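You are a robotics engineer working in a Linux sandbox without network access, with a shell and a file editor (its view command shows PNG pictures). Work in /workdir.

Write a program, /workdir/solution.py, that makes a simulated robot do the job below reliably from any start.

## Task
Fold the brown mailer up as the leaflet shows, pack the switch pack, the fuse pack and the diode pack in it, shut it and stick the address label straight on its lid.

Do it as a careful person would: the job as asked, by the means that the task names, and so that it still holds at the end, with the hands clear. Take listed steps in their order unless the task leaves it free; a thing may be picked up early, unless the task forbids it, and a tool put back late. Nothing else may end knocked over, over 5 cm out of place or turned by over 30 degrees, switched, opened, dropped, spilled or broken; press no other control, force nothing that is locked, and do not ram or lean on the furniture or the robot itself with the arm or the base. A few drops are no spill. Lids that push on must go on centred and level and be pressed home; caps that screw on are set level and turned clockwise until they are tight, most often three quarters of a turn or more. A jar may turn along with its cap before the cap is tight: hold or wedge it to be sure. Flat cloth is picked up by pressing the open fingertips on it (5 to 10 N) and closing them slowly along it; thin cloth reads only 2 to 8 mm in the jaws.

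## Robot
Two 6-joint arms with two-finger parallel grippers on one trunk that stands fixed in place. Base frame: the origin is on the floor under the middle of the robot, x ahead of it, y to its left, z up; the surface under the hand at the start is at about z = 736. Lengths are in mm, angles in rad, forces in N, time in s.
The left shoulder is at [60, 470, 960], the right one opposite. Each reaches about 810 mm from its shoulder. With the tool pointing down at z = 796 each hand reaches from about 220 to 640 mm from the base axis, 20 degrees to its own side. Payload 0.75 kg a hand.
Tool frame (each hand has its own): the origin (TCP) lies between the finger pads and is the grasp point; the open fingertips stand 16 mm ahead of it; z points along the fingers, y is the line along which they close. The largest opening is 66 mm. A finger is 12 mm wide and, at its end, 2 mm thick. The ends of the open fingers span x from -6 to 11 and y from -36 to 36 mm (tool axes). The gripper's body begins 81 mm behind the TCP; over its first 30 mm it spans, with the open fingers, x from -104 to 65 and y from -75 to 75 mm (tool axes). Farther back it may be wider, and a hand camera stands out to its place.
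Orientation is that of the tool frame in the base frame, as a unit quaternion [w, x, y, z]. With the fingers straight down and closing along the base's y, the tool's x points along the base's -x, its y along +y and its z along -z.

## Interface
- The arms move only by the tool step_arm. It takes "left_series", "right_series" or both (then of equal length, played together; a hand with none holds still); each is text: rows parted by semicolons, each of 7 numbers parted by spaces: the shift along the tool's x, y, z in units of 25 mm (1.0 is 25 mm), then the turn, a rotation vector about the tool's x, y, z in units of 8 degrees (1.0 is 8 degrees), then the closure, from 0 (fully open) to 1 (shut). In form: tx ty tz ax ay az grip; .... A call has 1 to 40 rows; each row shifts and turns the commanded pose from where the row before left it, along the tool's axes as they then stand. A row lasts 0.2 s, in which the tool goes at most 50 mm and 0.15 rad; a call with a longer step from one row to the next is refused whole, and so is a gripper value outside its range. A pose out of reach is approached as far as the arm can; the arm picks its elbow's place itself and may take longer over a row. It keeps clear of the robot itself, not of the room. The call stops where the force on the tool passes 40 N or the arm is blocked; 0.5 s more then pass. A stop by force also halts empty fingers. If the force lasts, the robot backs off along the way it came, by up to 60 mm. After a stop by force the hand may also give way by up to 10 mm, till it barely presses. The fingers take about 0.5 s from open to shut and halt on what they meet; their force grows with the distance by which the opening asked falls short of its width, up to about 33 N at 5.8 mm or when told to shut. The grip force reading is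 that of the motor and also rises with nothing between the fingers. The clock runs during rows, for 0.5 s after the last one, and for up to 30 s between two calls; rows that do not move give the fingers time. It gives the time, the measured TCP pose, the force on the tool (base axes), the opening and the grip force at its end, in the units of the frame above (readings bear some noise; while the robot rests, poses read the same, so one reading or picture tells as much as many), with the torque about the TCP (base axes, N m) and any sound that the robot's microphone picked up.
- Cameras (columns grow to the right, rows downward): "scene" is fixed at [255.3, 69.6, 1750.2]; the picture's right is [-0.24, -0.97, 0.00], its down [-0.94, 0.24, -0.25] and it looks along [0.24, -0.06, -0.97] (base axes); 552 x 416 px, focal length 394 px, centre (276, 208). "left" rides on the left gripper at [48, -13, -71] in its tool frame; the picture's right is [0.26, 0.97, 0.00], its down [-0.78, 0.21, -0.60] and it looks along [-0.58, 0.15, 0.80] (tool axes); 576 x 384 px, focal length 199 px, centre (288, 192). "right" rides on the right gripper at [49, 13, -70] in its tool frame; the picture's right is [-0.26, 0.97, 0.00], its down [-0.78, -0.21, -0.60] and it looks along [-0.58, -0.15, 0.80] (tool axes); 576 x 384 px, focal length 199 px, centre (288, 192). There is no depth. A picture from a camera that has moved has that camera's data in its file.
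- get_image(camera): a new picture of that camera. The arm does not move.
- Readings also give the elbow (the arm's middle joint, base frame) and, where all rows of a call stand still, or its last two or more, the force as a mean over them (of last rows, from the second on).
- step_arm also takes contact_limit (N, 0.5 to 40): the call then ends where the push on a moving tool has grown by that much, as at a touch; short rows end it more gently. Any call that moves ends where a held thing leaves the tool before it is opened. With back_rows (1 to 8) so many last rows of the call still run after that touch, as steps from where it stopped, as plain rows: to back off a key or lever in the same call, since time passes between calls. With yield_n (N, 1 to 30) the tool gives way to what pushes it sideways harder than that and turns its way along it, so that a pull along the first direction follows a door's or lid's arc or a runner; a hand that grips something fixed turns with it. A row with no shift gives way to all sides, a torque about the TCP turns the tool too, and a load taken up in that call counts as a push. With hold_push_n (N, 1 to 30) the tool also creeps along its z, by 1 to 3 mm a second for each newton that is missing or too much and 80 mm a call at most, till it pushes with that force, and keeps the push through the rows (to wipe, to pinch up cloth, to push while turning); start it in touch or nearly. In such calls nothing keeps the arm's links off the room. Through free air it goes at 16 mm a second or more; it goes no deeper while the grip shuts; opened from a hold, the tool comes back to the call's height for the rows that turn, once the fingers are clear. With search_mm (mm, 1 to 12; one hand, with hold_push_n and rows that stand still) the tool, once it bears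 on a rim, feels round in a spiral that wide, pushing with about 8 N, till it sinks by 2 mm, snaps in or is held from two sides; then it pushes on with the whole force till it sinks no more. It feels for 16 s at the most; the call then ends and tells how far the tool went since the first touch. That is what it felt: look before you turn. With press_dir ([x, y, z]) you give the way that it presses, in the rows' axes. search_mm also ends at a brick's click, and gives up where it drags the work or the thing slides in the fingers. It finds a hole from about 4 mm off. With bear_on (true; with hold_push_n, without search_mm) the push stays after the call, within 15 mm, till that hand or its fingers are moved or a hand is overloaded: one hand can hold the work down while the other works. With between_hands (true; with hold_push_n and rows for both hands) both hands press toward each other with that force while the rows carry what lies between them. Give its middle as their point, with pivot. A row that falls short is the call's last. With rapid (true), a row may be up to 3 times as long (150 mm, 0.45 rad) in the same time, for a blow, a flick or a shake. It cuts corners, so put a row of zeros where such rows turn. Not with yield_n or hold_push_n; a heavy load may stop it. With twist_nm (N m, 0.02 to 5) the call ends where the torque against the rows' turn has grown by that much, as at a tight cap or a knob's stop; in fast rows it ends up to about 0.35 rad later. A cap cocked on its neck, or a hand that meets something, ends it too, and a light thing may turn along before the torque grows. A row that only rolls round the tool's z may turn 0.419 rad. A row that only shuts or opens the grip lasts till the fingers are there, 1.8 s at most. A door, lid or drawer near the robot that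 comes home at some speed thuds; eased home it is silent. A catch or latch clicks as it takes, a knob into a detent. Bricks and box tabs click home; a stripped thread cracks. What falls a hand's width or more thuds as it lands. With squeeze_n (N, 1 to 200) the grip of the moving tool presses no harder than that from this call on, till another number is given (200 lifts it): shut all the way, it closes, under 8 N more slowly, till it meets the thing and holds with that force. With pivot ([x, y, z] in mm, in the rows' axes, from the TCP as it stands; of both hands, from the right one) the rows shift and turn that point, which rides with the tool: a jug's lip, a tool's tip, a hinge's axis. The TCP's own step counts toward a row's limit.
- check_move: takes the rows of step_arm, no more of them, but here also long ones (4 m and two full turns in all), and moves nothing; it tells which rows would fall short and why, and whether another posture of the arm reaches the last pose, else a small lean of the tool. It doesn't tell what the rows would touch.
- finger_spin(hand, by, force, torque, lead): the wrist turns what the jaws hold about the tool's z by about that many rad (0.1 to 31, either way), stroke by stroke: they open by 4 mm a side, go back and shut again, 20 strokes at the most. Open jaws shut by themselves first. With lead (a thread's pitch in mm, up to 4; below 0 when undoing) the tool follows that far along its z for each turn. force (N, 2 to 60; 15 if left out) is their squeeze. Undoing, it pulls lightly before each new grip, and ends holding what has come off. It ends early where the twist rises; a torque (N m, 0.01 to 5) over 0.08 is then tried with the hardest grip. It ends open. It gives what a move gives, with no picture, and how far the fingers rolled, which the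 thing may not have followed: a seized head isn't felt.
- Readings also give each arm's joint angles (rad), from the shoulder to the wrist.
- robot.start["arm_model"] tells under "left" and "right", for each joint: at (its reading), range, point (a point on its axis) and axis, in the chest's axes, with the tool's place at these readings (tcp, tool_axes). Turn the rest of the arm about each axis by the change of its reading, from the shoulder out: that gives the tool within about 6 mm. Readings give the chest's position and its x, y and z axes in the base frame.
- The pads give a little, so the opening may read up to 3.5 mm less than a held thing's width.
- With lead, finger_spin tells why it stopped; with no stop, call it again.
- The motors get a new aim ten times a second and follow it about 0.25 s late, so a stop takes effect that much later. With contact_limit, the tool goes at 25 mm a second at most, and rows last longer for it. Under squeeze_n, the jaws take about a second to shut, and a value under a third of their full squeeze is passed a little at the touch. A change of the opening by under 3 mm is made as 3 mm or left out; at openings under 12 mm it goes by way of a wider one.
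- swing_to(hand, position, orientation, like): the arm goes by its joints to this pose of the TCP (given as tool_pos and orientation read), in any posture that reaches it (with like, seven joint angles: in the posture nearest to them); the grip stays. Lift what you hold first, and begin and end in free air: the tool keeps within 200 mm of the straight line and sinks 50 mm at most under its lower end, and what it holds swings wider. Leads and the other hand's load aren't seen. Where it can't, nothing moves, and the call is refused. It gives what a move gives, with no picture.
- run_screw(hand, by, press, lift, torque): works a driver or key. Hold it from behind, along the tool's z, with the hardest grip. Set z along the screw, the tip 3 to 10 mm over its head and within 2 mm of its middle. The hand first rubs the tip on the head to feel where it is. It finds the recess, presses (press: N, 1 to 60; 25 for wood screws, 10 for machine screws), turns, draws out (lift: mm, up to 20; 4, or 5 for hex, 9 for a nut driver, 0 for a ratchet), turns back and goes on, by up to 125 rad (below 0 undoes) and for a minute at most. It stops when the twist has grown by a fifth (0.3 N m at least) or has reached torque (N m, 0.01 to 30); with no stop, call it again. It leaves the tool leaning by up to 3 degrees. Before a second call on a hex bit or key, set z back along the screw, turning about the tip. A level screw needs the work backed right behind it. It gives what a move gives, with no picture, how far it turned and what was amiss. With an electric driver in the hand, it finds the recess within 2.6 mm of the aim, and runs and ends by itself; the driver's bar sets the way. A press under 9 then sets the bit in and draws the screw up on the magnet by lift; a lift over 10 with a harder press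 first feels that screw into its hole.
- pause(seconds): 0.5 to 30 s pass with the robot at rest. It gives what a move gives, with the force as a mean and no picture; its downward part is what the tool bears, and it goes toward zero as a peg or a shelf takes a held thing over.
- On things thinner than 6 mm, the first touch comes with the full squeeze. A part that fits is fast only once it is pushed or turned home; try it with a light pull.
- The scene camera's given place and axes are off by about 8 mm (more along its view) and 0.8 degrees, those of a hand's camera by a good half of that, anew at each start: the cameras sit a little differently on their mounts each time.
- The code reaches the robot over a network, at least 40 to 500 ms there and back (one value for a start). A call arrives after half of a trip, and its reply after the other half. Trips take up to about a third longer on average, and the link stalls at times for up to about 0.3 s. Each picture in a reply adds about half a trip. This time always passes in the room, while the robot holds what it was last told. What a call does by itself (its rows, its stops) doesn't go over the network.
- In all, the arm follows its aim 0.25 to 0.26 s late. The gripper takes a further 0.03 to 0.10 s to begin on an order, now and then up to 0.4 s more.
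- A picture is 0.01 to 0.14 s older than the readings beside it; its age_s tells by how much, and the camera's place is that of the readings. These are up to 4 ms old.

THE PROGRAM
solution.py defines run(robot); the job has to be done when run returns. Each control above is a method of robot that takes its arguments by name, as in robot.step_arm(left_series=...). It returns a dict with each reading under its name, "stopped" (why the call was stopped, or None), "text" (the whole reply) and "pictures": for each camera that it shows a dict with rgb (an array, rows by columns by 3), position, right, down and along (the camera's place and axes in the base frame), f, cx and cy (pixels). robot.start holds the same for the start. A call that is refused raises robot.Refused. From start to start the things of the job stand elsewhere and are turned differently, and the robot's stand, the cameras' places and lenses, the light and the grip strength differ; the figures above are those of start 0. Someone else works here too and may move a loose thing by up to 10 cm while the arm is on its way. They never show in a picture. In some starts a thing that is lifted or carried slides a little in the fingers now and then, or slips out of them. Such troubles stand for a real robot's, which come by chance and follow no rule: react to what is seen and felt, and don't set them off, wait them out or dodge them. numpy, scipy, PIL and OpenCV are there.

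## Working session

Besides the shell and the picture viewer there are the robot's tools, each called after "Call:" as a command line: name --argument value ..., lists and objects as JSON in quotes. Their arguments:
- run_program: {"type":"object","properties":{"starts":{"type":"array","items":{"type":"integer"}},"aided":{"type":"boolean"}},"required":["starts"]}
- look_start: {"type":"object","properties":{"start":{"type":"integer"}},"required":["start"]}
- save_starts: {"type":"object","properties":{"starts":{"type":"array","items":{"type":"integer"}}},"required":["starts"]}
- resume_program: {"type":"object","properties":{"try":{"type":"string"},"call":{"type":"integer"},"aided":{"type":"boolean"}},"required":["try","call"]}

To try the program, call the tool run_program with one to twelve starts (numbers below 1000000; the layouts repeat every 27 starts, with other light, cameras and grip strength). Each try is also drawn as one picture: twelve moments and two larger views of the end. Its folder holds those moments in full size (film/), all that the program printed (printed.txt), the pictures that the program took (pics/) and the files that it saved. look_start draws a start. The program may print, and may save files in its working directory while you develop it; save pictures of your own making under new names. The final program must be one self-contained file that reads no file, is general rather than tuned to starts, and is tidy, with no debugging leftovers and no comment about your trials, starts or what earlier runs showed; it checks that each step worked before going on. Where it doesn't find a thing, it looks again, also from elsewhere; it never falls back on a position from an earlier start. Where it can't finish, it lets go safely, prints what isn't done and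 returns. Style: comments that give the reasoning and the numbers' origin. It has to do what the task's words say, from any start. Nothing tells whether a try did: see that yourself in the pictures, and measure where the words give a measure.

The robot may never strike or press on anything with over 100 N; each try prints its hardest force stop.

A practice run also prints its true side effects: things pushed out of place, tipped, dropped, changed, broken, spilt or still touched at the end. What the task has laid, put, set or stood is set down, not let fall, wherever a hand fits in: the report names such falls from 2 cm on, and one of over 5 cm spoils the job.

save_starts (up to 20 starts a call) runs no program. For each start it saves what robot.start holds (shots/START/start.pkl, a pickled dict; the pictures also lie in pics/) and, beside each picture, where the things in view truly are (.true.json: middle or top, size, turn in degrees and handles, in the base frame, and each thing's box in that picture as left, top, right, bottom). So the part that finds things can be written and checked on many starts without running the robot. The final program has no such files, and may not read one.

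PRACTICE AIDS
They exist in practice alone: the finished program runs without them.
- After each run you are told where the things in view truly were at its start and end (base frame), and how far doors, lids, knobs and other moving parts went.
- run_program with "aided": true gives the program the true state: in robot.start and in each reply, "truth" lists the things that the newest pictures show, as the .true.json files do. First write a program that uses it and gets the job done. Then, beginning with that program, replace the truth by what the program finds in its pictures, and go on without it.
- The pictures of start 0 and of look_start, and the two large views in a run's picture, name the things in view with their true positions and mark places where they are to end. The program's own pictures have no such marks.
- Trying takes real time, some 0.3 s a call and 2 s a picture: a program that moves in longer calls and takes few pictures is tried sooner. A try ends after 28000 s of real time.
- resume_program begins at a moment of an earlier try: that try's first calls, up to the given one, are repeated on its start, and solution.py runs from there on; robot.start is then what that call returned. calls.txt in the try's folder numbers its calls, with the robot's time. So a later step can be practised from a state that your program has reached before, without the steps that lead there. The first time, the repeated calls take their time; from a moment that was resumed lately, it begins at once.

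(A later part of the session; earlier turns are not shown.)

```bash
cd /workdir && N=14 ./j.sh 107_start29; N=12 ./j.sh 107_start41; cd dev; python3 tr4.py 107_start29 572 584 | cut -c1-140; ../w.sh '10[67]' 'shut lid'
```

```text
== 107_start29
604 1199s SETBACK the mailer has moved.
609 label
613 1216s SETBACK the label is not in the hand.
620 1230s recover ERR620[lid+69 tuck+42 Lw+8 d3/-180]
620 label seen[169, -76]/-0 [91,150,142]/44/91
621 label
621 1230s SETBACK the mailer does not get to where it can be worked on.
628 press lid home @631 ERR640[lid+66 tuck+18 d4/180] > 
640 label
640 1298s SETBACK the mailer does not get to where it can be worked on.
647 label
647 1343s SETBACK the mailer does not get to where it can be worked on.
654 1387s recover ERR654[lid+68 tuck+21 Rw-137 Lw+10 d3/180]
654 1387s count:2698 < work:2684 < main:2879 < run:2831 GiveUp('6 tries to stick the label on have failed')
== 107_start41
175 307s SETBACK it has not worked.
182 tip blank up @186 > 
205 371s SETBACK it has not worked.
212 tip blank up > 
212 390s SETBACK there is no place on the table where the arms can do this.
219 tip blank up > 
219 434s SETBACK there is no place on the table where the arms can do this.
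226 tip blank up > 
226 462s SETBACK there is no place on the table where the arms can do this.
233 tip blank up > 
233 489s SETBACK there is no place on the table where the arms can do this.
240 516s count:2698 < work:2684 < main:2879 < run:2831 GiveUp('6 tries to tip the blank up have failed')
572 M-2,3,2/0/0 l -77,-31,75 e1,-1,0 f0,-2,3 w0 r 43,70,188 e1,-1,0 f0,0,2 w60
573 M-2,3,2/0/0 l -76,-32,70 e1,-2,0 f1,-2,12 w0 r 43,70,188 e1,-1,0 f-1,-2,2 w60 Lt91 Li89
574 M-2,3,2/0/0 l -77,-32,70 e1,-2,0 f-1,-13,13 w0 r 43,70,188 e1,-1,0 f0,0,3 w60
577 M-2,2,2/0/0 l -76,-33,70 e1,-2,0 f0,-11,12 w0 r 44,69,187 e1,0,1 f-2,2,3 w60
578 M-2,2,2/0/0 l -76,-33,70 e1,-2,0 f-1,-10,13 w0 r 32,43,163 e0,-1,0 f-3,3,3 w60
579 M-2,2,2/0/0 l -76,-33,70 e1,-2,0 f0,-11,13 w0 r 29,38,161 e-1,1,2 f-3,3,4 w60
580 M-6,-4,2/0/0 l -77,-32,70 e0,-1,0 f0,3,0 w0 r 23,-18,110 e-28,46,-18 f3,-1,1 w66 lid31 tuck98 Lt94 Li85
581 M-6,-4,2/0/0 l -77,-32,70 e0,-1,0 f0,-2,7 w0 r 23,-18,110 e-28,46,-18 f4,-1,1 w66
582 M-6,-4,2/0/0 l -77,-32,69 e0,-1,0 f0,-3,6 w0 r 23,-18,110 e-28,46,-18 f0,-1,5 w66
583 M-7,-3,2/-2/0 l -91,-41,114 e-1,-1,6 f0,19,-4 w20 r 23,-17,110 e0,1,0 f1,0,5 w65
584 M-5,-7,2/-3/0 l -91,-41,114 e-1,-1,6 f0,19,-6 w20 r 32,-21,151 e2,0,-2 f-1,0,-8 w64 lid21 tuck65
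106:32 (434,-96)/-130 R@[30,214,0] az80 r90 L@[-81,-30,66] az-150 el43 r270 716 shut lid @720 ERR738[tuck+11] > lid91 tuck88 Lt93 Li87
106:33 (413,-170)/-128 R@[30,214,0] az80 r90 L@[-81,-30,66] az-150 el43 r180 677 shut lid @681 > lid91 tuck88
106:37 (406,-167)/-130 R@[30,214,0] az80 r90 L@[-81,-30,66] az-150 el43 r270 564 shut lid @568 > lid91 tuck88 Lt89 Li91
106:38 (404,-150)/-131 R@[30,214,0] az80 r90 L@[-81,-30,66] az-150 el43 r270 614 shut lid @618 > lid91 tuck88 Lt91 Li88
106:42 (367,-168)/-141 R@[30,214,0] az70 r90 L@[-81,-30,66] az-150 el43 r135 753 shut lid @757 ERR776[tuck+21] > lid91 tuck88
106:46 (393,-196)/-130 R@[30,214,0] az80 r90 L@[-81,-30,66] az-150 el43 r90 920 shut lid @924 > lid91 tuck88 Lt91 Li88
106:47 (370,-176)/-138 R@[30,214,0] az70 r90 L@[-81,-30,66] az-150 el43 r135 837 shut lid @841 > lid91 tuck88
106:48 (452,-136)/-130 R@[30,214,0] az80 r90 L@[-81,-30,66] az-150 el43 r270 635 shut lid @639 > lid91 tuck88 Lt90 Li89
107:28 (417,-150)/-129 R@[30,214,0] az80 r90 L@[-81,-30,66] az-150 el43 r270 716 shut lid @720 > lid91 tuck88 Lt95 Li84
107:29 (448,-132)/-130 R@[30,214,0] az70 r90 L@[-81,-30,66] az-150 el43 r135 556 shut lid @560 > lid31 tuck98 Lt94 Li85
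107:30 (435,-168)/-130 R@[30,214,0] az80 r90 L@[-81,-30,66] az-150 el43 r90 578 shut lid @582 ERR601[tuck+9] > lid91 tuck88
107:36 (388,-211)/-130 R@[30,214,0] az80 r90 L@[-81,-30,66] az-150 el43 r90 674 shut lid @679 ERR697[tuck+11] > lid91 tuck88 Lt92 Li87
107:39 (434,-138)/-130 R@[30,214,0] az80 r90 L@[-81,-30,66] az-150 el43 r270 738 shut lid @742 ERR764[tuck+9] > lid91 tuck88 Lt91 Li89
107:40 (408,-152)/-129 R@[30,214,0] az80 r90 L@[-81,-30,66] az-150 el43 r270 676 shut lid @680 > lid91 tuck88 Lt93 Li86 Lw94
107:43 (417,-155)/-129 R@[30,214,0] az80 r90 L@[-81,-30,66] az-150 el43 r270 611 shut lid @615 > lid91 tuck88 Lt92 Li88
107:44 674 shut lid >
107:44 681 shut lid >
107:44 688 shut lid >
107:44 695 shut lid >
107:44 702 shut lid >
107:44 709 shut lid >
107:45 (452,-113)/-129 R@[30,214,0] az80 r90 L@[-81,-30,66] az-150 el43 r270 660 shut lid @664 ERR683[tuck+16] > lid91 tuck88
107:50 (450,95)/-49 L@[-30,214,0] az100 r270 R@[81,-30,66] az-30 el43 r90 817 shut lid @821 > lid91 tuck88 Rt95 Ri84
```

```bash
cd /workdir/dev && python3 - <<'E'
import sys; sys.path[:0]=['/workdir']
from lp import entries
E=entries('107_start29'); print(E[580]['text'][:900]); print(E[580]['stopped']); print({k:round(v) for k,v in E[579]['true'][1].items()}); print({k:round(v) for k,v in E[579]['mailer'][1].items()})
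E
grep -v SAVED ../runs/107_start29/log.txt | awk '$1>=556 && $1<=613' | cut -c1-200
```

```text
time: 1153.3
left_tool_pos: [480.6, -41.4, 828.4]
left_orientation: [0.366, 0.873, 0.27, -0.177]
left_wrist_force: [2.2, -2.0, -0.3]
left_ft_torque: [0.04, -0.08, 0.02]
left_gripper_width: 0.0
left_grip_force: 18.5
left_joint angles: [0.689, 1.047, 0.0, 0.85, 0.894, 0.956, -2.285]
left_elbow: [283.9, 285.9, 1058.1]
right_tool_pos: [415.7, -133.8, 869.6]
right_orientation: [0.235, -0.44, 0.867, -0.01]
right_wrist_force: [-2.8, -2.0, 1.1]
right_ft_torque: [-0.06, -0.42, -0.02]
right_gripper_width: 65.8
right_grip_force: 5.0
right_joint angles: [0.829, 0.353, 0.0, 1.834, -0.353, 0.541, 0.154]
right_elbow: [168.1, -352.2, 1221.0]
left joints allow a turn about the tool's z of: [0.698, -5.236]
right joints allow a turn about the tool's z of: [2.793, -3.142]
chest position: [-0.1, 0.0, 960.1]
chest axes: [[1.0, 0.0, 0.0001], [0.0, 1.0, -0.0001], [-0.0001, 0.0001, 1.0]]
stops so far: 1, the har
stopped in row 33 (right hand): the force on the tool passed its limit at 40 N (the readings are from after the stop); the commanded pose is now the measured one
{'front wall': 89, 'back wall': 91, 'lid': 2, 'tuck': 43, 'right back ear': 89, 'right front ear': 89, 'right outer wall': 90, 'right wall top': 89, 'right inner wall': 90, 'right wing': 90, 'left back ear': 89, 'left front ear': 89, 'left outer wall': 90, 'left wall top': 91, 'left inner wall': 88, 'left wing': 89, 'bottom': 0}
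{'bottom': 0, 'front wall': 90, 'back wall': 90, 'lid': 3, 'tuck': 42, 'right back ear': 90, 'right front ear': 90, 'right outer wall': 90, 'right wall top': 90, 'right inner wall': 90, 'right wing': 93, 'left back ear': 90, 'left front ear': 90, 'left outer wall': 90, 'left wall top': 90, 'left inner wall': 90, 'left wing': 92}
556 1117s look 2 fit442 (449.4,-132.3)/-130.4 F90 B90 lid3 tuck42 RBe90 RFe90 Ro90 Rt90 Ri90 Rw93 LBe90 LFe90 Lo90 Lt90 Li90 Lw92 | 
556 1117s FOLD 534 crease tuck flap t @546 > tuck43
560 1126s look 2 fit605 (448.2,-132.2)/-130.3 F90 B90 lid3 tuck42 RBe90 RFe90 Ro90 Rt90 Ri90 Rw93 LBe90 LFe90 Lo90 Lt90 Li90 Lw92 | 
560 1126s engage R@[30,214,0] az70 el0 r90 f0 L@[-81,-30,66] az-150 el43 r135 f0
576 1142s look 1 fit341 (449.1,-132.7)/-130.3 F90 B90 lid3 tuck42 RBe90 RFe90 Ro90 Rt90 Ri90 Rw93 LBe90 LFe90 Lo90 Lt90 Li90 Lw92 | 
580 1153s STOP row 33 (right hand): the force on the t
582 1155s FOLD 556 shut lid @560 > lid31 tuck98 Lt94 Li85
582 1155s SETBACK a move was cut short 
586 1166s look 0 fit-94 (443.0,-123.2)/-132.8 F90 B90 lid3 tuck42 RBe90 RFe90 Ro90 Rt90 Ri90 Rw93 LBe90 LFe90 Lo90 Lt90 Li90 Lw92 | lid-18 tuck-22
588 1166s look 0 fit59 (445.1,-125.8)/47.7 F90 B90 lid3 tuck42 RBe90 RFe90 Ro90 Rt90 Ri90 Rw93 LBe90 LFe90 Lo90 Lt90 Li90 Lw92 | lid-18 tuck-22 d3/-179
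593 1176s look 2 fit317 (444.0,-124.3)/47.1 F90 B90 lid86 tuck100 RBe90 RFe90 Ro90 Rt90 Ri90 Rw93 LBe90 LFe90 Lo90 Lt90 Li90 Lw91 | lid+67 tuck+37 d3/-180
593 1176s recover ERR586[lid-18 tuck-22] ERR588[lid-18 tuck-22 d3/-179]
604 1199s look 1 fit161 (423.6,-155.1)/44.5 F90 B90 lid86 tuck100 RBe90 RFe90 Ro90 Rt90 Ri90 Rw93 LBe90 LFe90 Lo90 Lt90 Li90 Lw91 | lid+67 tuck+37 d3/-179
604 1199s DELIVER 593 label pick601l
604 1199s SETBACK the mailer has moved.
606 1205s look 0 fit91 (425.4,-157.5)/45.1 F90 B90 lid86 tuck100 RBe90 RFe90 Ro90 Rt90 Ri90 Rw93 LBe90 LFe90 Lo90 Lt90 Li90 Lw91 | lid+67 tuck+37 d3/-179
609 1209s look 1 fit161 (423.2,-155.0)/44.3 F90 B90 lid79 tuck105 RBe90 RFe90 Ro90 Rt90 Ri90 Rw93 LBe90 LFe90 Lo90 Lt90 Li90 Lw94 | lid+59 tuck+42 d3/-180
612 1216s look 1 fit83 (424.1,-155.1)/44.5 F90 B90 lid79 tuck105 RBe90 RFe90 Ro90 Rt90 Ri90 Rw93 LBe90 LFe90 Lo90 Lt90 Li90 Lw94 | lid+59 tuck+42 d2/-179
613 1216s DELIVER 609 label
613 1216s SETBACK the label is not in the hand.
```

```bash
cd /workdir && cat src/45_shape.py src/40_vision.py
```

```text
def fit_mailer(views, mailer, hinges=(), reaches=(8, 5, 3, 2)):
    """Refine where the mailer lies, and the angles of these hinges, from its outline in the views.
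    Each camera may give a little, by what calibration leaves."""
    own = 3 + len(hinges)
    sigma = np.r_[0.1, 20, 20, np.full(len(hinges), 0.02), np.tile(np.repeat([0.003, 0.8], 3), len(views))]
    drift = np.zeros(len(sigma))
    for reach in reaches:
        rows, offsets = [], []
        for k, view in enumerate(views):
            edges, offset = outline_offsets(view, mailer, reach)
            row = np.zeros((len(offset), len(sigma)))
            row[:, :3] = edge_wrenches(edges, mailer.pose)[:, 2:5]
            for column, name in enumerate(hinges, 3):
                lever = edge_wrenches(edges, mailer.frame[name] @ shift(PANELS[name].hinge))[:, :3] @ hinge_axis(name)
                row[:, column] = lever * np.isin(NAMES, carried_by(name))[edges.panel]
            row[:, own + 6 * k:own + 6 * k + 6] = -edge_wrenches(edges, view.pose)
            rows.append(row)
            offsets.append(offset)
        step, _ = robust_step(np.concatenate(rows), np.concatenate(offsets), reach / 5, np.diag(sigma ** -2), drift)
        drift += step
        mailer = mailer.at(mailer.pose @ nudge(np.r_[0, 0, step[:3], 0]))
        mailer = mailer.bent({name: mailer.angles[name] + by for name, by in zip(hinges, np.degrees(step[3:]))})
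        for view, twist in zip(views, step[own:].reshape(-1, 6)):
            view.pose = view.pose @ nudge(twist)
    return mailer


def likeness(views, mailer):
    """How well the views bear this shape out, as a log-likelihood ratio.  A cut edge or a fold
    in sight speaks for it if the picture has an edge along it, also between card and card,
    and against it if not.  Where there is neither card nor table, something hides the mailer."""
    sharp = np.array([*mailer.angles.values(), 90])[EDGE_HINGE] > 30
    frames = mailer.frames[EDGE_PANEL[sharp]]
    points, out = apply(frames, EDGE_POINT[sharp]), rotate(frames, EDGE_NORMAL[sharp])
    onward, total = points + np.cross(frames[:, :3, 2], out), 0.0
    for view in views:
        pixels = view.project(points)
        shown = (mailer.cast(view.eye, points - out)[1] > -3) & (abs(pixels - view.centre) < view.centre - 3).all(1)
        pixels = pixels[shown]
        u, v = unit(view.project(onward[shown]) - pixels).T
        here, *beside = sample(view.features, pixels + np.multiply.outer([0, 4, -4], np.c_[v, -u]))
        (card, table), (rr, rd, dd) = sum(beside).T[:2], here.T[2:]
        along = np.maximum(rr * u * u + 2 * rd * u * v + dd * v * v, 1e-8)
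        across = np.maximum(rr + dd - along, 1e-8)
        # A slope of 3 % a pixel is as common on true edges within the card as off them; on its outline, 5 %.
        strength = np.where(card > 1.5, np.clip(across / 0.03 ** 2, 0.03, 5), np.clip(across / 0.05 ** 2, 0.03, 1.5))
        evidence = 0.9 * np.log(strength) + 0.4 * np.log(np.clip(across / along / 4, 0.12, 6))
        evidence = np.where(card > 0.5, evidence, np.minimum(evidence, 0) * (table > 0.5))
        # Edges that coincide in the picture count once.
        _, cell, crowd = np.unique(pixels // 4 @ [1, 1000], return_inverse=True, return_counts=True)
        total += (evidence / crowd[cell]).sum()
    return total


# The ways in which the shape is varied: one hinge turns, alone or with the next one turning so that its panel keeps its slope.
BENDS = [{name: 1} for name in NAMES if not name.endswith('inner wall')]
BENDS += [{'bottom': 1, 'back wall': 1}, {'back wall': 1, 'lid': -1}, {'lid': 1, 'tuck': -1}]
BENDS += [{f'{side} outer wall': 1, f'{side} wall top': -1} for side in SIDES]
BENDS.sort(key=lambda bend: NAMES.index(next(iter(bend))))
# The likeness that it takes to believe that a hinge has moved far although no hand was meant to move it.
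SURPRISE = 70.0
ANY_ANGLE = 190


def varied(mailer, bend, by):
    """The mailer bent by this angle, or None if it could not rest so."""
    angles = {name: angle + by * bend.get(name, 0) for name, angle in mailer.angles.items()}
    # A side's top is too narrow to be seen by itself.  Of its two creases the outer one gives first.
    for _, top, inner in map(side_panels, SIDES):
        both = angles[top] + angles[inner]
        angles[top], angles[inner] = min(both, 90), max(both - 90, 0)
    # Only a flap that is off the table can have been bent backward.
    backward = ('ear', 'wing') if mailer.angles['back wall'] > 60 else ()
    if all((-50 if name.endswith(backward) else -8) < angle < 112 for name, angle in angles.items()):
        if -1 < angles['bottom'] < min(angles['back wall'] + 3, 70):
            return mailer.bent(angles)
    return None


def read_hinges(views, mailer, worked, others=(), doubt=0):
    """Try the hinges that were worked on over their whole range, and the others within the doubt of where they are."""
    for bend in BENDS:
        if set(bend) <= {*worked, *others}:
            reach, price = (ANY_ANGLE, 0.1) if next(iter(bend)) in worked else (doubt, 1.0)
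            trials = [(by, varied(mailer, bend, by) if by else mailer) for by in np.arange(-reach, reach + 1, 2.5)]
            slack = 4 if creased(mailer, bend) else 0.1
            mailer = max((likeness(views, trial) - price * min(SURPRISE, by ** 2 / slack), by, trial)
                         for by, trial in trials if trial)[2]
    return mailer


def creased(mailer, names):
    """Those of the hinges that are not simply flat.  Once it is raised, the lid bends under its weight."""
    return [name for name in names if abs(mailer.angles[name]) > 8 or (name == 'lid' and mailer.angles['back wall'] > 60)]


def read_mailer(views, guesses, worked=(), others=(), doubt=0):
    """Where the mailer is and what shape it has, starting from each guess.  Also gives its likeness.
    The first view is the scene camera's.  The views are left with the poses that fit best."""
    cameras = [view.pose for view in views]

    def fitted(mailer):
        for view, camera in zip(views, cameras):
            view.pose = camera
        return fit_mailer(views, mailer, creased(mailer, [*worked, *others]))

    def best(mailers):
        return fitted(max(map(fitted, mailers), key=partial(likeness, views)))

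    def located(mailer):
        # The silhouette can mislead where an arm hides much of it, so the old place is tried as well.
        _, found = search(views[0], mailer, 130, yaw_of(mailer.pose) + np.arange(-45, 46, 3))
        return best(fit_mailer([copy.copy(views[0])], start, (), (5, 3, 2)) for start in (mailer, found))

    mailer = best(read_hinges(views, located(guess), worked) for guess in guesses)
    mailer = fitted(read_hinges(views, mailer, worked, others, doubt))
    return mailer, likeness(views, mailer)
# ---------------------------------------------------------------------------
# Seeing the mailer
# ---------------------------------------------------------------------------


def camera_pose(picture):
    axes = Rotation.from_matrix(np.c_[picture['right'], picture['down'], picture['along']])
    return pose_of(axes.as_matrix(), picture['position'])


def table_colour(picture):
    """The table is the coldest large surface in the room; it serves as the grey card."""
    rgb = cv2.GaussianBlur(np.asarray(picture['rgb'], np.float32), (0, 0), 1.5).reshape(-1, 3)
    rgb = rgb[rgb.min(1) > 55]
    warmth = np.log(rgb[:, 0] / rgb[:, 2])
    usual = np.percentile(warmth, 6)
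    for _ in range(3):
        like = abs(warmth - usual) < 0.05
        usual = np.median(warmth[like])
    return np.median(rgb[like], 0)


class View:
    """A picture, the pose of its camera and what its colours mean.
    Colours are divided by the table's, which takes out the camera's cast."""

    def __init__(self, picture, pose, table):
        self.pose = pose
        self.focal = picture['f']
        self.centre = np.array([picture['cx'], picture['cy']]) - 0.5
        self.rgb = cv2.GaussianBlur(np.asarray(picture['rgb'], np.float32), (0, 0), 0.6) / table
        self.grey = self.rgb.mean(2)
        red, green, blue = np.moveaxis(np.log(cv2.GaussianBlur(self.rgb, (0, 0), 0.6) + 0.02), 2, 0)
        # Colour ratios hardly change in shadow.  Warmth is 0 for the table, 0.12 for
        # the feeder, 0.22 for the robot, 0.5 for the floor and 0.63 for the card.
        self.warmth, self.tint = red - blue, green - (red + blue) / 2
        self.card = (abs(self.warmth - 0.7) < 0.2) & (abs(self.tint - 0.03) < 0.08) & (self.grey > 0.2)
        self.table = (abs(self.warmth) < 0.11) & (abs(self.tint) < 0.07) & (self.grey > 0.4)
        # This mix is zero on card however it is lit, and 1 on the table.  Being linear,
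        # it has its steepest slope right on a blurred edge, which a ratio would not.
        self.not_card = (self.rgb[..., 2] - 0.52 * self.rgb[..., 0]) / 0.48

    @property
    def eye(self):
        return self.pose[:3, 3]

    def project(self, points):
        local = (points - self.eye) @ self.pose[:3, :3]
        return self.centre + self.focal * local[..., :2] / np.maximum(local[..., 2:], 1e-3)

    def ground(self, pixels, height):
        """Where the rays through these pixels reach that height."""
        pixels = (np.asarray(pixels, float) - self.centre) / self.focal
        ray = rotate(self.pose, np.concatenate([pixels, np.ones_like(pixels[..., :1])], -1))
        return self.eye + ray * (height - self.eye[2]) / np.minimum(ray[..., 2:], -1e-3)

    @cached_property
    def features(self):
        """By pixel: whether it is card, whether it is table, and the three terms of the structure
        tensor.  That is taken of the logarithm, so that an edge counts as much in shadow as in light."""
        right, down = (cv2.Sobel(np.log(self.rgb + 0.15), -1, *order, scale=1 / 8) for order in ((1, 0), (0, 1)))
        tensor = np.dstack([(a * b).mean(2) for a, b in ((right, right), (right, down), (down, down))])
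        return np.float32(np.dstack([self.card, self.table, cv2.GaussianBlur(tensor, (0, 0), 0.9)]))


def sample(image, pixels):
    """The image's values at these pixels; beyond its border they are 0."""
    shape = pixels.shape[:-1] + image.shape[2:]
    if not pixels.size:
        return np.zeros(shape)
    grid = np.float32(np.clip(pixels, -9, 9999)).reshape(-1, *pixels.shape[-2:])
    return cv2.remap(np.asarray(image, np.float32), grid, None, cv2.INTER_LINEAR).reshape(shape)


Edges = namedtuple('Edges', 'panel point pixel normal slope behind')


def visible_edges(view, mailer):
    """The panels' edges that the view should show.

    normal points out of the panel in the picture, slope is how the edge moves
    along it (px per mm) when its point moves, behind is the panel that shows
    beyond the edge (-1: none).
    """
    frames = mailer.frames[EDGE_PANEL]
    middle, out, face = apply(frames, EDGE_POINT), rotate(frames, EDGE_NORMAL), frames[:, :3, 2]
    to_eye = unit(view.eye - middle)
    # Where the cut face shows, the outline is made by its far rim.
    point = middle - MID * face * np.sign(dot(face, to_eye) * dot(out, to_eye))[:, None]
    across = unit(np.cross(np.cross(face, out), to_eye))
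    across *= np.sign(dot(across, out))[:, None]
    pixel = view.project(point)
    jacobian = np.stack([view.project(point + 0.01 * axis) - pixel for axis in (X, Y, Z)], -1) / 0.01
    tangent = unit(np.einsum('nij,nj->ni', jacobian, np.cross(face, out)))
    normal = tangent[:, ::-1] * [1, -1]
    slope = np.einsum('ni,nij->nj', normal, jacobian)
    sign = np.sign(dot(slope, across))[:, None]
    margin = MID + 2.5 / np.maximum(abs(dot(slope, across)), 0.05)
    _, covered = mailer.cast(view.eye, middle - out)
    behind, depth = mailer.cast(view.eye, middle + across * margin[:, None])
    keep = ((covered > -2) & (depth > -3 * margin) & (abs(dot(face, to_eye)) > 0.05)
            & (pixel > 3).all(1) & (pixel < 2 * view.centre - 3).all(1) & (dot(to_eye, view.pose[:3, 2]) < -0.3))
    return Edges(*(a[keep] for a in (EDGE_PANEL, point, pixel, normal * sign, slope * sign, behind)))


def outline_offsets(view, mailer, reach):
    """The edges of card against table that are found within reach (px), and how far off they lie."""
    edges = visible_edges(view, mailer)
    edges = Edges(*(a[edges.behind < 0] for a in edges))
    steps = np.arange(-reach - 3, reach + 3.1, 0.5)
    line = edges.pixel[:, None] + edges.normal[:, None] * steps[:, None]
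    value, card, table = (sample(image, line) for image in (view.not_card, view.card, view.table))
    rise = value[:, 8:-4] - value[:, 4:-8]
    proper = (card[:, :-12] + card[:, 2:-10] > 0.5) & (table[:, 12:] > 0.5)
    best = np.clip((rise * proper).argmax(1), 1, rise.shape[1] - 2)
    before, peak, after = (rise[np.arange(len(best)), best + k] for k in (-1, 0, 1))
    found = proper[np.arange(len(best)), best] & (peak > 0.12) & (peak >= np.maximum(before, after))
    offset = steps[6:-6][best] + 0.25 * (after - before) / np.maximum(2 * peak - before - after, 1e-6)
    return Edges(*(a[found] for a in edges)), offset[found]


def edge_wrenches(edges, frame):
    """How far (px) each edge moves per unit of a twist given in this frame."""
    point, slope = apply(inverse(frame), edges.point), edges.slope @ frame[:3, :3]
    return np.c_[np.cross(point, slope), slope]


def robust_step(jacobian, offset, scale, stiffness, drift):
    """One least-squares step that heeds outliers little.  The unknowns are held
    to their first values by the stiffness matrix and have drifted from them."""
    step = np.zeros(len(drift))
    for _ in range(4):
        weight = 1 / (1 + ((offset - jacobian @ step) / scale) ** 2)
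        information = jacobian.T @ (jacobian * weight[:, None])
        step = np.linalg.solve(information + stiffness, jacobian.T @ (weight * offset) - stiffness @ drift)
    return step, information


def fit_camera(view, mailer, reaches=(14, 10, 6, 4, 2, 2)):
    """Move the view's camera until the mailer's outline fits.  Gives the information
    matrix of the camera's twist and the number of edge points that fit."""
    stiffness = np.diag(np.repeat([0.05, 30.0], 3) ** -2)
    for reach in reaches:
        edges, offset = outline_offsets(view, mailer, reach)
        step, information = robust_step(-edge_wrenches(edges, view.pose), offset, reach / 5, stiffness, np.zeros(6))
        view.pose = view.pose @ nudge(step)
    return information, (abs(offset) < 0.7).sum()


def best_match(view, evidence, draw, size, near, spread, yaws, cell, method):
    """Slide the templates draw(yaw, ticks), size wide, over a level plan of the evidence,
    within the spread of the point near.  Gives the best score and its pose."""
    half, slack = int(size / 2 / cell), int(spread / cell)
    ticks = cell * np.arange(-half - slack, half + slack + 1)
    plan = sample(evidence, view.project(near + np.stack(np.meshgrid(ticks, ticks, [0.0]), -1)[:, :, 0]))
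    found = []
    for yaw in yaws:
        template = draw(yaw, ticks[slack:len(ticks) - slack]).astype(np.float32)
        _, score, _, corner = cv2.minMaxLoc(cv2.matchTemplate(plan, template, method))
        found.append((score, *ticks[np.add(corner, half)], yaw))
    score, x, y, yaw = max(found)
    return score, lying(near[0] + x, near[1] + y, near[2], yaw)


def search(view, mailer, spread, yaws, cell=5.0):
    """Find the mailer, in its present shape, by its silhouette.  Gives the score (up to 1) and the mailer."""
    near = mailer.pose[:3, 3]

    def draw(yaw, ticks):
        trial = mailer.at(lying(*near, yaw))
        shape = np.zeros((len(ticks),) * 2, np.uint8)
        for name in NAMES:
            corners = (view.ground(view.project(trial.corners(name)), near[2]) - near)[:, :2]
            cv2.fillPoly(shape, [np.rint(np.clip((corners - ticks[0]) / cell, -999, 999)).astype(np.int32)], 1)
        # Card is expected inside the silhouette and table in a band round it.
        template = 2.0 * shape - cv2.dilate(shape, np.ones((9, 9)))
        return template / abs(template).sum()

    score, pose = best_match(view, 1.0 * view.card - view.table, draw, 660, near, spread, yaws, cell, cv2.TM_CCORR)
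    return score, mailer.at(pose)
```

```bash
cd /workdir && echo "ROWS=3; PICS=1; COUNT=1" > dev/opts.py && ./go.sh x_one 107_start29/state_560 | tail -2
```

```text
561 1127s engage R@[30,214,0] az70 el0 r90 f0 L@[-81,-30,66] az-150 el43 r135 f0
573 1157s FOLD 560 shut lid @561 > 
```

Call:
resume_program --try "107_start29" --call 560 --aided true

```text
start 29: the program crashed; ended at 1168 s after 60 calls; force stops 1, the hardest at 40 N; side effects: wp box lid is still touched; wp box flap is still touched; wp box left dust is still touched; wp box left roll is still touched; picture: runs/115_start29/film.png
truly, at the start (base frame, mm): brown mailer middle [334.0, -116.0, 745.0], turned -86.0 degrees; switch pack middle [418.0, 158.0, 751.0], turned 167.0 degrees; brown mailer inside top [338.0, -116.0, 746.0], turned -86.0 degrees; fuse pack middle [510.0, 154.0, 751.0], turned 154.0 degrees; diode pack middle [340.0, 193.0, 751.0], turned -176.0 degrees; address label middle [586.0, 145.0, 818.0], turned -88.0 degrees; brown mailer back wall middle [417.0, -110.0, 745.0], turned to -0.0 degrees (shut 90.0, open 0.0); brown mailer front wall middle [251.0, -123.0, 745.0], turned to 0.0 degrees (shut 90.0, open 0.0); brown mailer left outer wall middle [325.0, -2.0, 745.0], turned to -0.0 degrees (shut 90.0, open 0.0); brown mailer left back ear middle [407.0, -8.0, 745.0], turned to 0.0 degrees (shut 90.0, open 0.0); brown mailer left front ear middle [244.0, -21.0, 745.0], turned to -0.0 degrees (shut 90.0, open 0.0); brown mailer left wall top middle [322.0, 33.0, 745.0], turned to -0.0 degrees (shut 90.0, open 0.0); brown mailer right outer wall middle [343.0, -231.0, 745.0], turned to -0.0 degrees (shut 90.0, open 0.0); brown mailer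 right back ear middle [423.0, -212.0, 745.0], turned to 0.0 degrees (shut 90.0, open 0.0); brown mailer right front ear middle [260.0, -225.0, 745.0], turned to -0.0 degrees (shut 90.0, open 0.0); brown mailer lid middle [498.0, -104.0, 745.0], turned to -0.0 degrees (shut 90.0, open 0.0)
truly, at the end (base frame, mm): brown mailer middle [451.0, -123.0, 745.0], turned -132.0 degrees; switch pack middle [479.0, -96.0, 754.0], turned -48.0 degrees; brown mailer inside top [454.0, -126.0, 746.0], turned -132.0 degrees; fuse pack middle [452.0, -122.0, 754.0], turned 134.0 degrees; diode pack middle [425.0, -153.0, 754.0], turned -42.0 degrees; address label middle [586.0, 145.0, 818.0], turned -88.0 degrees; brown mailer tuck flap middle [427.0, -102.0, 861.0], turned to 100.2 degrees (shut 90.0, open 0.0); brown mailer left lid wing middle [498.0, -72.0, 830.0], turned to 96.2 degrees (shut 90.0, open 0.0); brown mailer left wall top middle [505.0, -64.0, 807.0], turned to 94.8 degrees (shut 90.0, open 0.0); brown mailer lid middle [464.0, -135.0, 845.0], turned to 39.7 degrees (shut 90.0, open 0.0); brown mailer right lid wing middle [403.0, -177.0, 830.0], turned to 90.3 degrees (shut 90.0, open 0.0); brown mailer left outer wall middle [507.0, -61.0, 776.0], turned to 89.6 degrees (shut 90.0, open 0.0); brown mailer right wall top middle [397.0, -183.0, 808.0], turned to 88.9 degrees (shut 90.0, open 0.0); brown mailer front wall middle [413.0, -89.0, 776.0], turned to 89.5 degrees (shut 90.0, open 0.0); brown mailer right inner wall middle [400.0, -180.0, 777.0], turned to 90.5 degrees (shut 90.0, open 0.0); brown mailer right outer wall middle [395.0, -185.0, 776.0], turned to 89.6 degrees (shut 90.0, open 0.0)
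truly, parts that move: brown mailer back wall turns from 90 (shut) to 0 (open) degrees: -0 at the start, -0 to 138.5 on the way, 91 at the end; brown mailer front wall turns from 90 (shut) to 0 (open) degrees: 0 at the start, 0 to 136 on the way, 89.5 at the end; brown mailer left outer wall turns from 90 (shut) to 0 (open) degrees: -0 at the start, -0 to 90.4 on the way, 89.6 at the end; brown mailer left back ear turns from 90 (shut) to 0 (open) degrees: 0 at the start, -1 to 142.7 on the way, 89.5 at the end; brown mailer left front ear turns from 90 (shut) to 0 (open) degrees: -0 at the start, -1.9 to 132.5 on the way, 89.4 at the end; brown mailer left wall top turns from 90 (shut) to 0 (open) degrees: -0 at the start, -0 to 94.8 on the way, 94.8 at the end; brown mailer right outer wall turns from 90 (shut) to 0 (open) degrees: -0 at the start, -0.1 to 90.4 on the way, 89.6 at the end; brown mailer right back ear turns from 90 (shut) to 0 (open) degrees: 0 at the start, -5.6 to 149.6 on the way, 89.4 at the end
test
```

```bash
cd /workdir/dev && grep -e engage -e FOLD -e STOP ../runs/115_start29/log.txt; python3 tr4.py 115_start29 578 680 | cut -c1-130 | grep -e lid -e tuck -e Lw -e Rw
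```

```text
564 1128s engage R@[30,214,0] az70 el0 r90 f0 L@[-81,-30,66] az-150 el43 r135 f0
618 1166s STOP row 3 (right hand): the force on the to
620 1168s FOLD 560 shut lid @564 > lid40 tuck100 Lt95 Li84 Lw96
587 M-2,2,2/-1/0 l -76,-32,70 e1,0,0 f0,-13,13 w0 r 30,38,161 e0,1,2 f-1,2,3 w60 lid3
588 M-2,2,2/-1/0 l -76,-32,70 e1,0,0 f0,-12,12 w0 r 29,32,157 e-21,96,29 f-13,9,-2 w60 lid8 tuck53
591 M-2,2,2/-1/0 l -76,-32,70 e1,0,0 f-1,-11,12 w0 r 29,27,150 e-22,91,22 f-11,7,2 w54 lid10 tuck81
594 M-2,2,2/-1/0 l -76,-32,70 e1,0,0 f-1,-12,12 w0 r 29,25,141 e-22,89,13 f-9,5,3 w43 lid12 tuck113
597 M-2,2,2/-1/0 l -76,-32,70 e1,0,0 f0,-11,12 w0 r 28,11,134 e-23,76,6 f-13,4,3 w43 lid21 tuck115
600 M-2,2,2/-1/0 l -76,-32,70 e1,0,0 f0,-10,13 w0 r 29,0,123 e-22,64,-5 f-11,3,2 w43 lid28 tuck118
603 M-2,2,2/-1/0 l -76,-32,70 e1,0,0 f0,-9,11 w0 r 28,-10,108 e-22,54,-20 f-2,0,9 w43 lid41 tuck120
606 M-2,2,2/-1/0 l -76,-32,69 e0,0,0 f0,-9,10 w0 r 27,-11,101 e-23,53,-27 f1,2,15 w44 lid43 tuck125 Lt90
612 M-2,2,2/-1/0 l -77,-32,69 e0,0,0 f0,-11,11 w0 r 28,-22,101 e-23,43,-26 f8,6,6 w66 tuck99
615 M-7,-4,2/-2/0 l -77,-33,67 e0,-1,-2 f0,-15,11 w0 r 22,-26,106 e-28,38,-22 f8,8,27 w66 lid39 Lw96
```

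```bash
cd /workdir/dev && ls ../runs/115_start29/pics/*.png | tail -12 | xargs -n1 basename | tr '\n' ' '; python3 sheet.py 2 1.0 $(ls ../runs/115_start29/pics/*.png | tail -10 | head -4)
```

```text
655_left.png 656_right.png 658_left.png 659_right.png 661_left.png 662_right.png 664_left.png 665_right.png 667_left.png 668_right.png 670_left.png 671_right.png 
```

View /workdir/v/s.png

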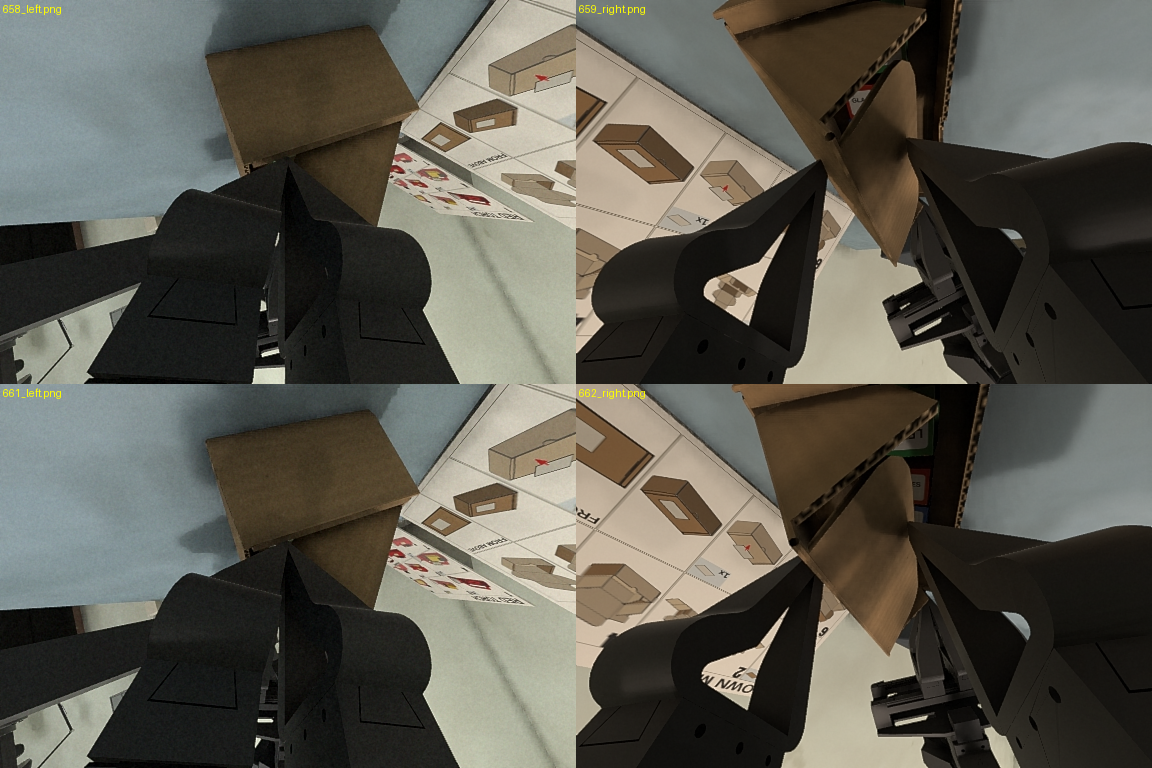

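```bash
cd /workdir && cat src/58_planning.py; cat dev/feas.py dev/why3.py; grep -n -e '^TIP' -e 'FINGER_TAPER =' src/30*
```

```text
# ---------------------------------------------------------------------------
# Planning: which arm, which way, and where the mailer has to lie for it
# ---------------------------------------------------------------------------
# A task is one stroke, or two for the two hands (the second mostly holds the
# mailer down).  A station is a pose of the mailer on the table.

# mismatch tells from the two hands' spots what it costs to use them together.
# lift is how far the holding hand raises its part of the mailer while the other gets underneath.
Task = namedtuple('Task', 'strokes mismatch lift', defaults=(lambda a, b: 0, 0))
# anchor is the frame in which the stroke is told, if that is not the mailer's.
Part = namedtuple('Part', 'arm stroke way anchor', defaults=[None])
# The crowding up to which a station is aimed at, and up to which it will do once the mailer has got near it.
ROOMY, CRAMPED = 0.95, 1.16


def no_nearer_than(distance):
    return lambda a, b: np.where(norm(a - b) > distance, 0, np.inf)


def way_costs(room, arm, stroke, stations):
    """How awkward each way of the stroke is for the arm, by station and way; inf if it cannot be done."""
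    wrists = np.array([apply(key.tool, -HAND * Z) for key in stroke.keys], np.float32)
    shoulders = apply(inverse(stations), arm.shoulder).astype(np.float32)
    station, way = np.nonzero(np.all([norm(w - shoulders[:, None]) < 598 for w in wrists], 0))
    strain, before = np.zeros(len(way)), None
    balls = SPARSE[4 * stroke.picking:]  # to pick a thing up, the fingers have to come near it
    for key in stroke.keys:
        tool = stations[station] @ key.tool[way]
        q = arm.solve(tool)
        tip = apply(tool, fingertip(stroke.ways.finger[way], key.gap))
        # Each of these is 1 at its limit and 0 where there is room to spare.
        tight = [1 - joint_margin(q) / 0.12,
                 (35 - room.clearance(moved_balls(tool, hand_balls(key.gap, balls)))) / 25,
                 (25 - trunk_gap(arm.shoulder, tool)) / 15,
                 (abs(q - (q if before is None else before)).max(-1) - 0.5) / 0.4,
                 (40 - room.from_edge[room.cells(tip)]) / 25 * (tip[:, 2] < room.table_z + 8) * (not stroke.picking)]
        strain = np.max([strain, *tight], 0)
        station, way, strain, before = (values[strain < 1] for values in (station, way, strain, q))
    costs = np.full((len(stations), len(stroke.ways.cost)), np.inf)
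    # The arms were calibrated with the forearm rolled by up to 1.6 rad, and an arm that is
    # nearly straight has little say in how hard it pushes.
    costs[station, way] = (stroke.ways.cost[way] + 4 * strain ** 2 + 0.3 * before[:, 3] ** 2
                           + 5 * np.maximum(0.9 - before[:, 2], 0) ** 2)
    if stroke.toll and len(way):
        station, way = np.unique(station), np.unique(way)
        costs[np.ix_(station, way)] += stroke.toll(arm, some(stroke.ways, way), stations[station])
    return costs


def least_costs(room, arm, stroke, stations):
    """The cost of the best way at each station, worked out in portions that take little memory."""
    portions = np.array_split(stations, 1 + len(stations) * len(stroke.ways.cost) // 50000)
    return np.concatenate([way_costs(room, arm, stroke, portion).min(1, initial=np.inf) for portion in portions])


def holding_costs(room, arm, stroke, track):
    """The same for keeping hold from the start of a track up to each of its poses.  No joint may flip on the way."""
    costs = way_costs(room, arm, stroke, track)
    costs[1:][abs(np.diff(arm.solve(track[:, None] @ stroke.keys[2].tool), axis=0)).max(-1) > 0.6] = np.inf
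    return np.maximum.accumulate(costs)


def swept_balls(arm, stroke, ways, station):
    """The room that the arm takes in the course of each of these ways."""
    keys = stroke.keys[::-1][::1 + len(stroke.keys) // 8]
    return np.concatenate([arm.balls(arm.solve(station @ key.tool[ways]), key.gap, SPARSE) for key in keys], -2)


def cheapest(costs, count):
    order = np.argsort(costs)[:count]
    return order[np.isfinite(costs[order])]


def pair_up(arms, task, costs, stations):
    """The cheapest ways that keep the arms clear of each other at all these stations.  Gives the cost and the parts."""
    strokes = task.strokes
    # A little chance in the short list keeps it from being all of one kind.
    ways = [cheapest(c + np.random.default_rng(0).uniform(0, 3, len(c)), 100) for c in costs]
    if not all(map(len, ways)):
        return np.inf, None
    if len(strokes) == 1:
        return costs[0].min(), [Part(arms[0], strokes[0], costs[0].argmin())]
    total = (costs[0][ways[0], None] + costs[1][ways[1]]
             + task.mismatch(strokes[0].ways.spot[ways[0], None], strokes[1].ways.spot[ways[1]]))
    first, second = ([swept_balls(*part, station).astype(np.float32) for station in stations]
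                     for part in zip(arms, strokes, ways))
    best = (np.inf, None)
    for k, row in enumerate(total):
        worth = np.flatnonzero(row < best[0])
        if len(worth):
            apart = np.min([balls_apart(a[k], b[worth]) for a, b in zip(first, second)], 0)
            row = row[worth] + np.where(apart > 10, 4 * np.maximum((35 - apart) / 25, 0) ** 2, np.inf)
            if row.min() < best[0]:
                best = (row.min(), list(map(Part, arms, strokes, (ways[0][k], ways[1][worth[row.argmin()]]))))
    return best


def has_room(room, task, stations, limit):
    """Whether the mailer can go through the task's shapes at these stations."""
    return np.all([room.crowding(key.shape, stations) < limit for key in task.strokes[0].keys[2::3]], 0)


def cast_task(room, arms, task, station):
    """Share a task out among the arms.  Gives the cost and the parts."""
    if not has_room(room, task, station[None], CRAMPED):
        return np.inf, None
    return min((pair_up(order, task, [way_costs(room, *part, station[None])[0] for part in zip(order, task.strokes)],
                        [station]) for order in (arms, arms[::-1])), key=lambda option: option[0])


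def drag_spots(shape):
    """Where fingertips can press the mailer to drag it: on small panels that lie flat on the table, or on the
    shut box.  Also gives how far apart two of them have to be to turn it, and a spot near its centre of mass."""
    if shape.shut:
        return rectangle_corners((130, 72), BOX_HEIGHT), 140.0, BOX_HEIGHT * Z
    spots = [shape.corners(name).mean(0) * LEVEL + CARD * Z for name in NAMES
             if shape.corners(name)[:, 2].max() < 6 and name.endswith(('ear', 'wing', 'er wall'))]
    return np.reshape(spots, (-1, 3)), 240.0, np.array([0, 80 if shape.angles['bottom'] > 5 else 25, CARD])


def hold_strain(room, arms, shape, stations):
    """Roughly how hard it is to shift and to turn the mailer at these stations: from 0 (easy) to 1 (impossible)."""
    towing = np.full(len(stations), np.inf)
    for count, stroke, arm in itertools.product((4, 24), handles(shape), arms[::-1]):
        dear = towing > 3
        towing[dear] = np.minimum(towing[dear], least_costs(room, arm, stroke.thinned(count), stations[dear]))
    spots, spread, _ = drag_spots(shape)
    there = apply(stations[:, None], spots)
    left, right = np.maximum([(norm((there - shoulder) * LEVEL) - 600) / 60 for shoulder in SHOULDER.values()],
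                             np.maximum((45 - room.from_edge[room.cells(there)]) / 25, 0.25))
    a, b = np.nonzero(norm(spots - spots[:, None]) > spread)
    turning = np.minimum(np.clip(towing / 6 - 0.5, 0, 1), np.maximum(left[:, a], right[:, b]).min(1, initial=1))
    return np.minimum(turning, np.minimum(left, right).min(1, initial=1)), turning


class Stations:
    """A grid of stations, and the shortest way to slide the mailer to each of them."""

    TICKS = np.arange(200, 621, 20.0), np.arange(-420, 161, 20.0), np.arange(0, 360, 10.0)
    LEVER = 2.5  # mm of sliding that a degree of turning counts as

    def __init__(self, room, arms, mailer, shunned=()):
        self.room, self.arms, self.start = room, arms, mailer.pose
        x, y, yaw = np.meshgrid(*self.TICKS, indexing='ij')
        self.poses = lying(x, y, room.table_z, yaw).reshape(-1, 4, 4)
        self.crowding = np.concatenate([room.crowding(mailer, part) for part in np.array_split(self.poses, 30)])
        free, strains = self.crowding < 1, np.ones((2, x.size))
        strains[:, free] = np.maximum(self.crowding[free], hold_strain(room, arms, mailer.at(np.eye(4)), self.poses[free]))
        for pose in shunned:
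            strains[1, self.apart(self.poses, pose) < 36] = 1
        toll, turning_toll = np.where(strains < 1, 1 + 30 * strains ** 2, np.inf)
        self.crowding = strains[0]
        index = np.arange(x.size).reshape(x.shape)
        links = []
        for step in itertools.product((-1, 0, 1), repeat=3):
            a, b = index.ravel(), np.roll(index, step, (0, 1, 2)).ravel()
            length = self.apart(self.poses[a], self.poses[b])
            tolls = np.maximum(turning_toll[a], turning_toll[b]) if step[2] else toll[b]
            links.append(np.c_[a, b, length * np.where(length > 0, tolls, 0)][length < 40])
        near = np.flatnonzero(self.apart(self.poses, self.start) < 36)
        links.append(np.c_[np.full(len(near), x.size), near, (self.apart(self.poses[near], self.start) + 1) * toll[near]])
        a, b, length = np.concatenate(links).T
        use = np.isfinite(length) & (length > 0)
        graph = sparse.csr_matrix((length[use], (a[use].astype(int), b[use].astype(int))), (x.size + 1,) * 2)
        effort, self.previous = dijkstra(graph, indices=x.size, return_predecessors=True)
        self.effort = effort[:-1]

    @classmethod
    def apart(cls, a, b):
        return np.hypot(norm(a[..., :2, 3] - b[..., :2, 3]), cls.LEVER * wrap(yaw_of(a) - yaw_of(b)))

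    @classmethod
    def in_steps(cls, track, step):
        return np.concatenate([track[:1]] + [between(a, b, np.linspace(0, 1, int(cls.apart(a, b) / step) + 2)[1:])
                                             for a, b in zip(track, track[1:])])

    def track(self, goal):
        """The poses on the way from the start to a station."""
        if goal == len(self.poses):
            return self.start[None]
        return np.concatenate([self.track(self.previous[goal]), self.poses[[goal]]])

    def best_for(self, tasks, random, beyond):
        """A station beyond that distance which serves the first of the tasks and as many as possible of
        those after it, or None.  Mostly a sample of the stations and of the ways is enough to find one."""
        open_to = np.flatnonzero(np.isfinite(self.effort) & (self.apart(self.poses, self.start) >= beyond))
        for tasks, station_count, way_count in zip(itertools.tee(tasks), (1500, None), (60, 300)):
            rounds = self.short_lists(tasks, random.permutation(open_to)[:station_count], way_count)
            merits = {}
            for _, stations in rounds:
                for rank, station in enumerate(stations[:way_count]):
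                    # Neighbours in rank are much alike, so once a station has passed, only a few more are tested.
                    if station not in merits and (rank ** 0.5 in range(8) or np.isinf([*merits.values()]).all()):
                        merits[station] = self.merit(station, [task for task, _ in rounds])
            if np.isfinite([*merits.values()]).any() and (len(rounds[0][1]) > 10 or not station_count):
                return max(merits, key=merits.get)
        return None

    def own_costs(self, stations):
        return self.effort[stations] / 200 + 6 * self.crowding[stations] ** 2

    def short_lists(self, tasks, stations, way_count):
        """For each task, the cheapest stations that serve it and those before it, if each arm is taken by itself."""
        costs, rounds = self.own_costs(stations), []
        for task in tasks:
            alone = np.array([[least_costs(self.room, arm, stroke.thinned(way_count), self.poses[stations])
                               for stroke in task.strokes] for arm in self.arms])
            costs = costs + (alone[:, 0] + alone[::-1, 1:].sum(1)).min(0)
            keep = cheapest(costs, 10 * way_count)
            keep = keep[has_room(self.room, task, self.poses[stations[keep]], ROOMY)][:400] if len(keep) else keep
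            if not len(keep):
                break
            stations, costs = stations[keep], costs[keep]
            rounds.append((task, stations))
        return rounds

    def merit(self, station, tasks):
        """What a station is worth for as many of the tasks as both arms together can do there."""
        costs = (cast_task(self.room, self.arms, task, self.poses[station])[0] for task in tasks)
        gains = np.cumsum([9 - cost for cost in itertools.takewhile(np.isfinite, costs)])
        return max(gains, default=-np.inf) - self.own_costs(station)
"""feas.py [step indices]: number of stations (of a 1/2 subsample) where each step is feasible, by layout"""
import sys,gzip,pickle; sys.path[:0]=['/workdir']
from lib import *
def bench(k):
    st=pickle.load(gzip.open(f'/workdir/mock/{k}.gz')); r=Room.__new__(Room); r.__dict__.update(st['room']); R=st['rest']; r.put_packs(R.get('things') or R['packs']); A=[]
    for d in st['arms']: a=Arm.__new__(Arm); a.__dict__.update(d); A.append(a)
    return r,A
def tasks(want):
    sh=Mailer()
    for i,s in enumerate([*tray_steps(set()),*lid_steps()]):
        if i in want: yield s.name,sh,s.task(sh)
        sh=sh.bent(s.outcome)
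def count(sh,t,B):
    o=[]
    for r,arms in B:
        P=lying(*np.meshgrid(*Stations.TICKS[:2],[r.table_z],Stations.TICKS[2],indexing='ij')).reshape(-1,4,4); P=P[np.random.default_rng(0).random(len(P))<.5]
        P=P[r.crowding(sh,P)<ROOMY]; P=P[has_room(r,t,P,ROOMY)]
        if len(P):
            A=np.array([[way_costs(r,a,k.thinned(100),P).min(1,initial=np.inf) for k in t.strokes] for a in arms]); P=P[(A[:,0]+A[::-1,1:].sum(1)).min(0)<99]
        o.append(len(P))
    return ' '.join(f'{min(v,99):2d}' for v in o)
if __name__=='__main__':
    B=[bench(k) for k in range(27)]
    for n,sh,t in tasks(list(map(int,sys.argv[1:]))): print(f'{n[-20:]:20}',count(sh,t,B),[len(k.ways.cost) for k in t.strokes],flush=True)
"""why3.py run/state: the next step at this saved state: by yaw: roomy / reachable / room for task / worker / holder / both / both and reachable"""
from t_pick import *
b=bench(sys.argv[1]); r,arms=b.room,b.rig.arms; r.nudging=True
if len(sys.argv)>2: exec(sys.argv[2])
step=b.steps_left()[0]; t=step.task(b.shape); print(step.name,ps(b.mailer.pose),astr(b.mailer.angles),[len(k.ways.cost) for k in t.strokes],'handles',[len(k.ways.cost) for k in handles(b.shape)])
St=Stations(r,arms,b.mailer); yaws=wrap(yaw_of(St.poses)+1)
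for yaw in range(-180,180,20):
    i=np.flatnonzero((yaws>=yaw)&(yaws<yaw+20)); i=i[r.crowding(b.mailer,St.poses[i])<1]
    if not len(i): continue
    o=f'{yaw}:{len(i)}/{np.isfinite(St.effort[i]).sum()}'
    i=i[has_room(r,t,St.poses[i],ROOMY)]
    if len(i):
        A=np.array([[least_costs(r,a,k,St.poses[i]) for k in t.strokes] for a in arms]); ok=(A[:,0]+A[::-1,1:].sum(1)).min(0)<99
        o+=f'/{len(i)} w%d,%d'%tuple(np.isfinite(A[:,0]).sum(1))+(' h%d,%d'%tuple(np.isfinite(A[:,1]).sum(1)) if len(t.strokes)>1 else '')+f' ={ok.sum()}/{np.isfinite(St.effort[i[ok]]).sum()}'
    print(o)
18:TIP_Z, TIP_X = 15.5, (-1.0, 8.5)
19:TIP = np.array([np.mean(TIP_X), 0.0, TIP_Z])
20:FINGER_TAPER = 0.38  # how much thicker a finger gets per mm from its tip
```

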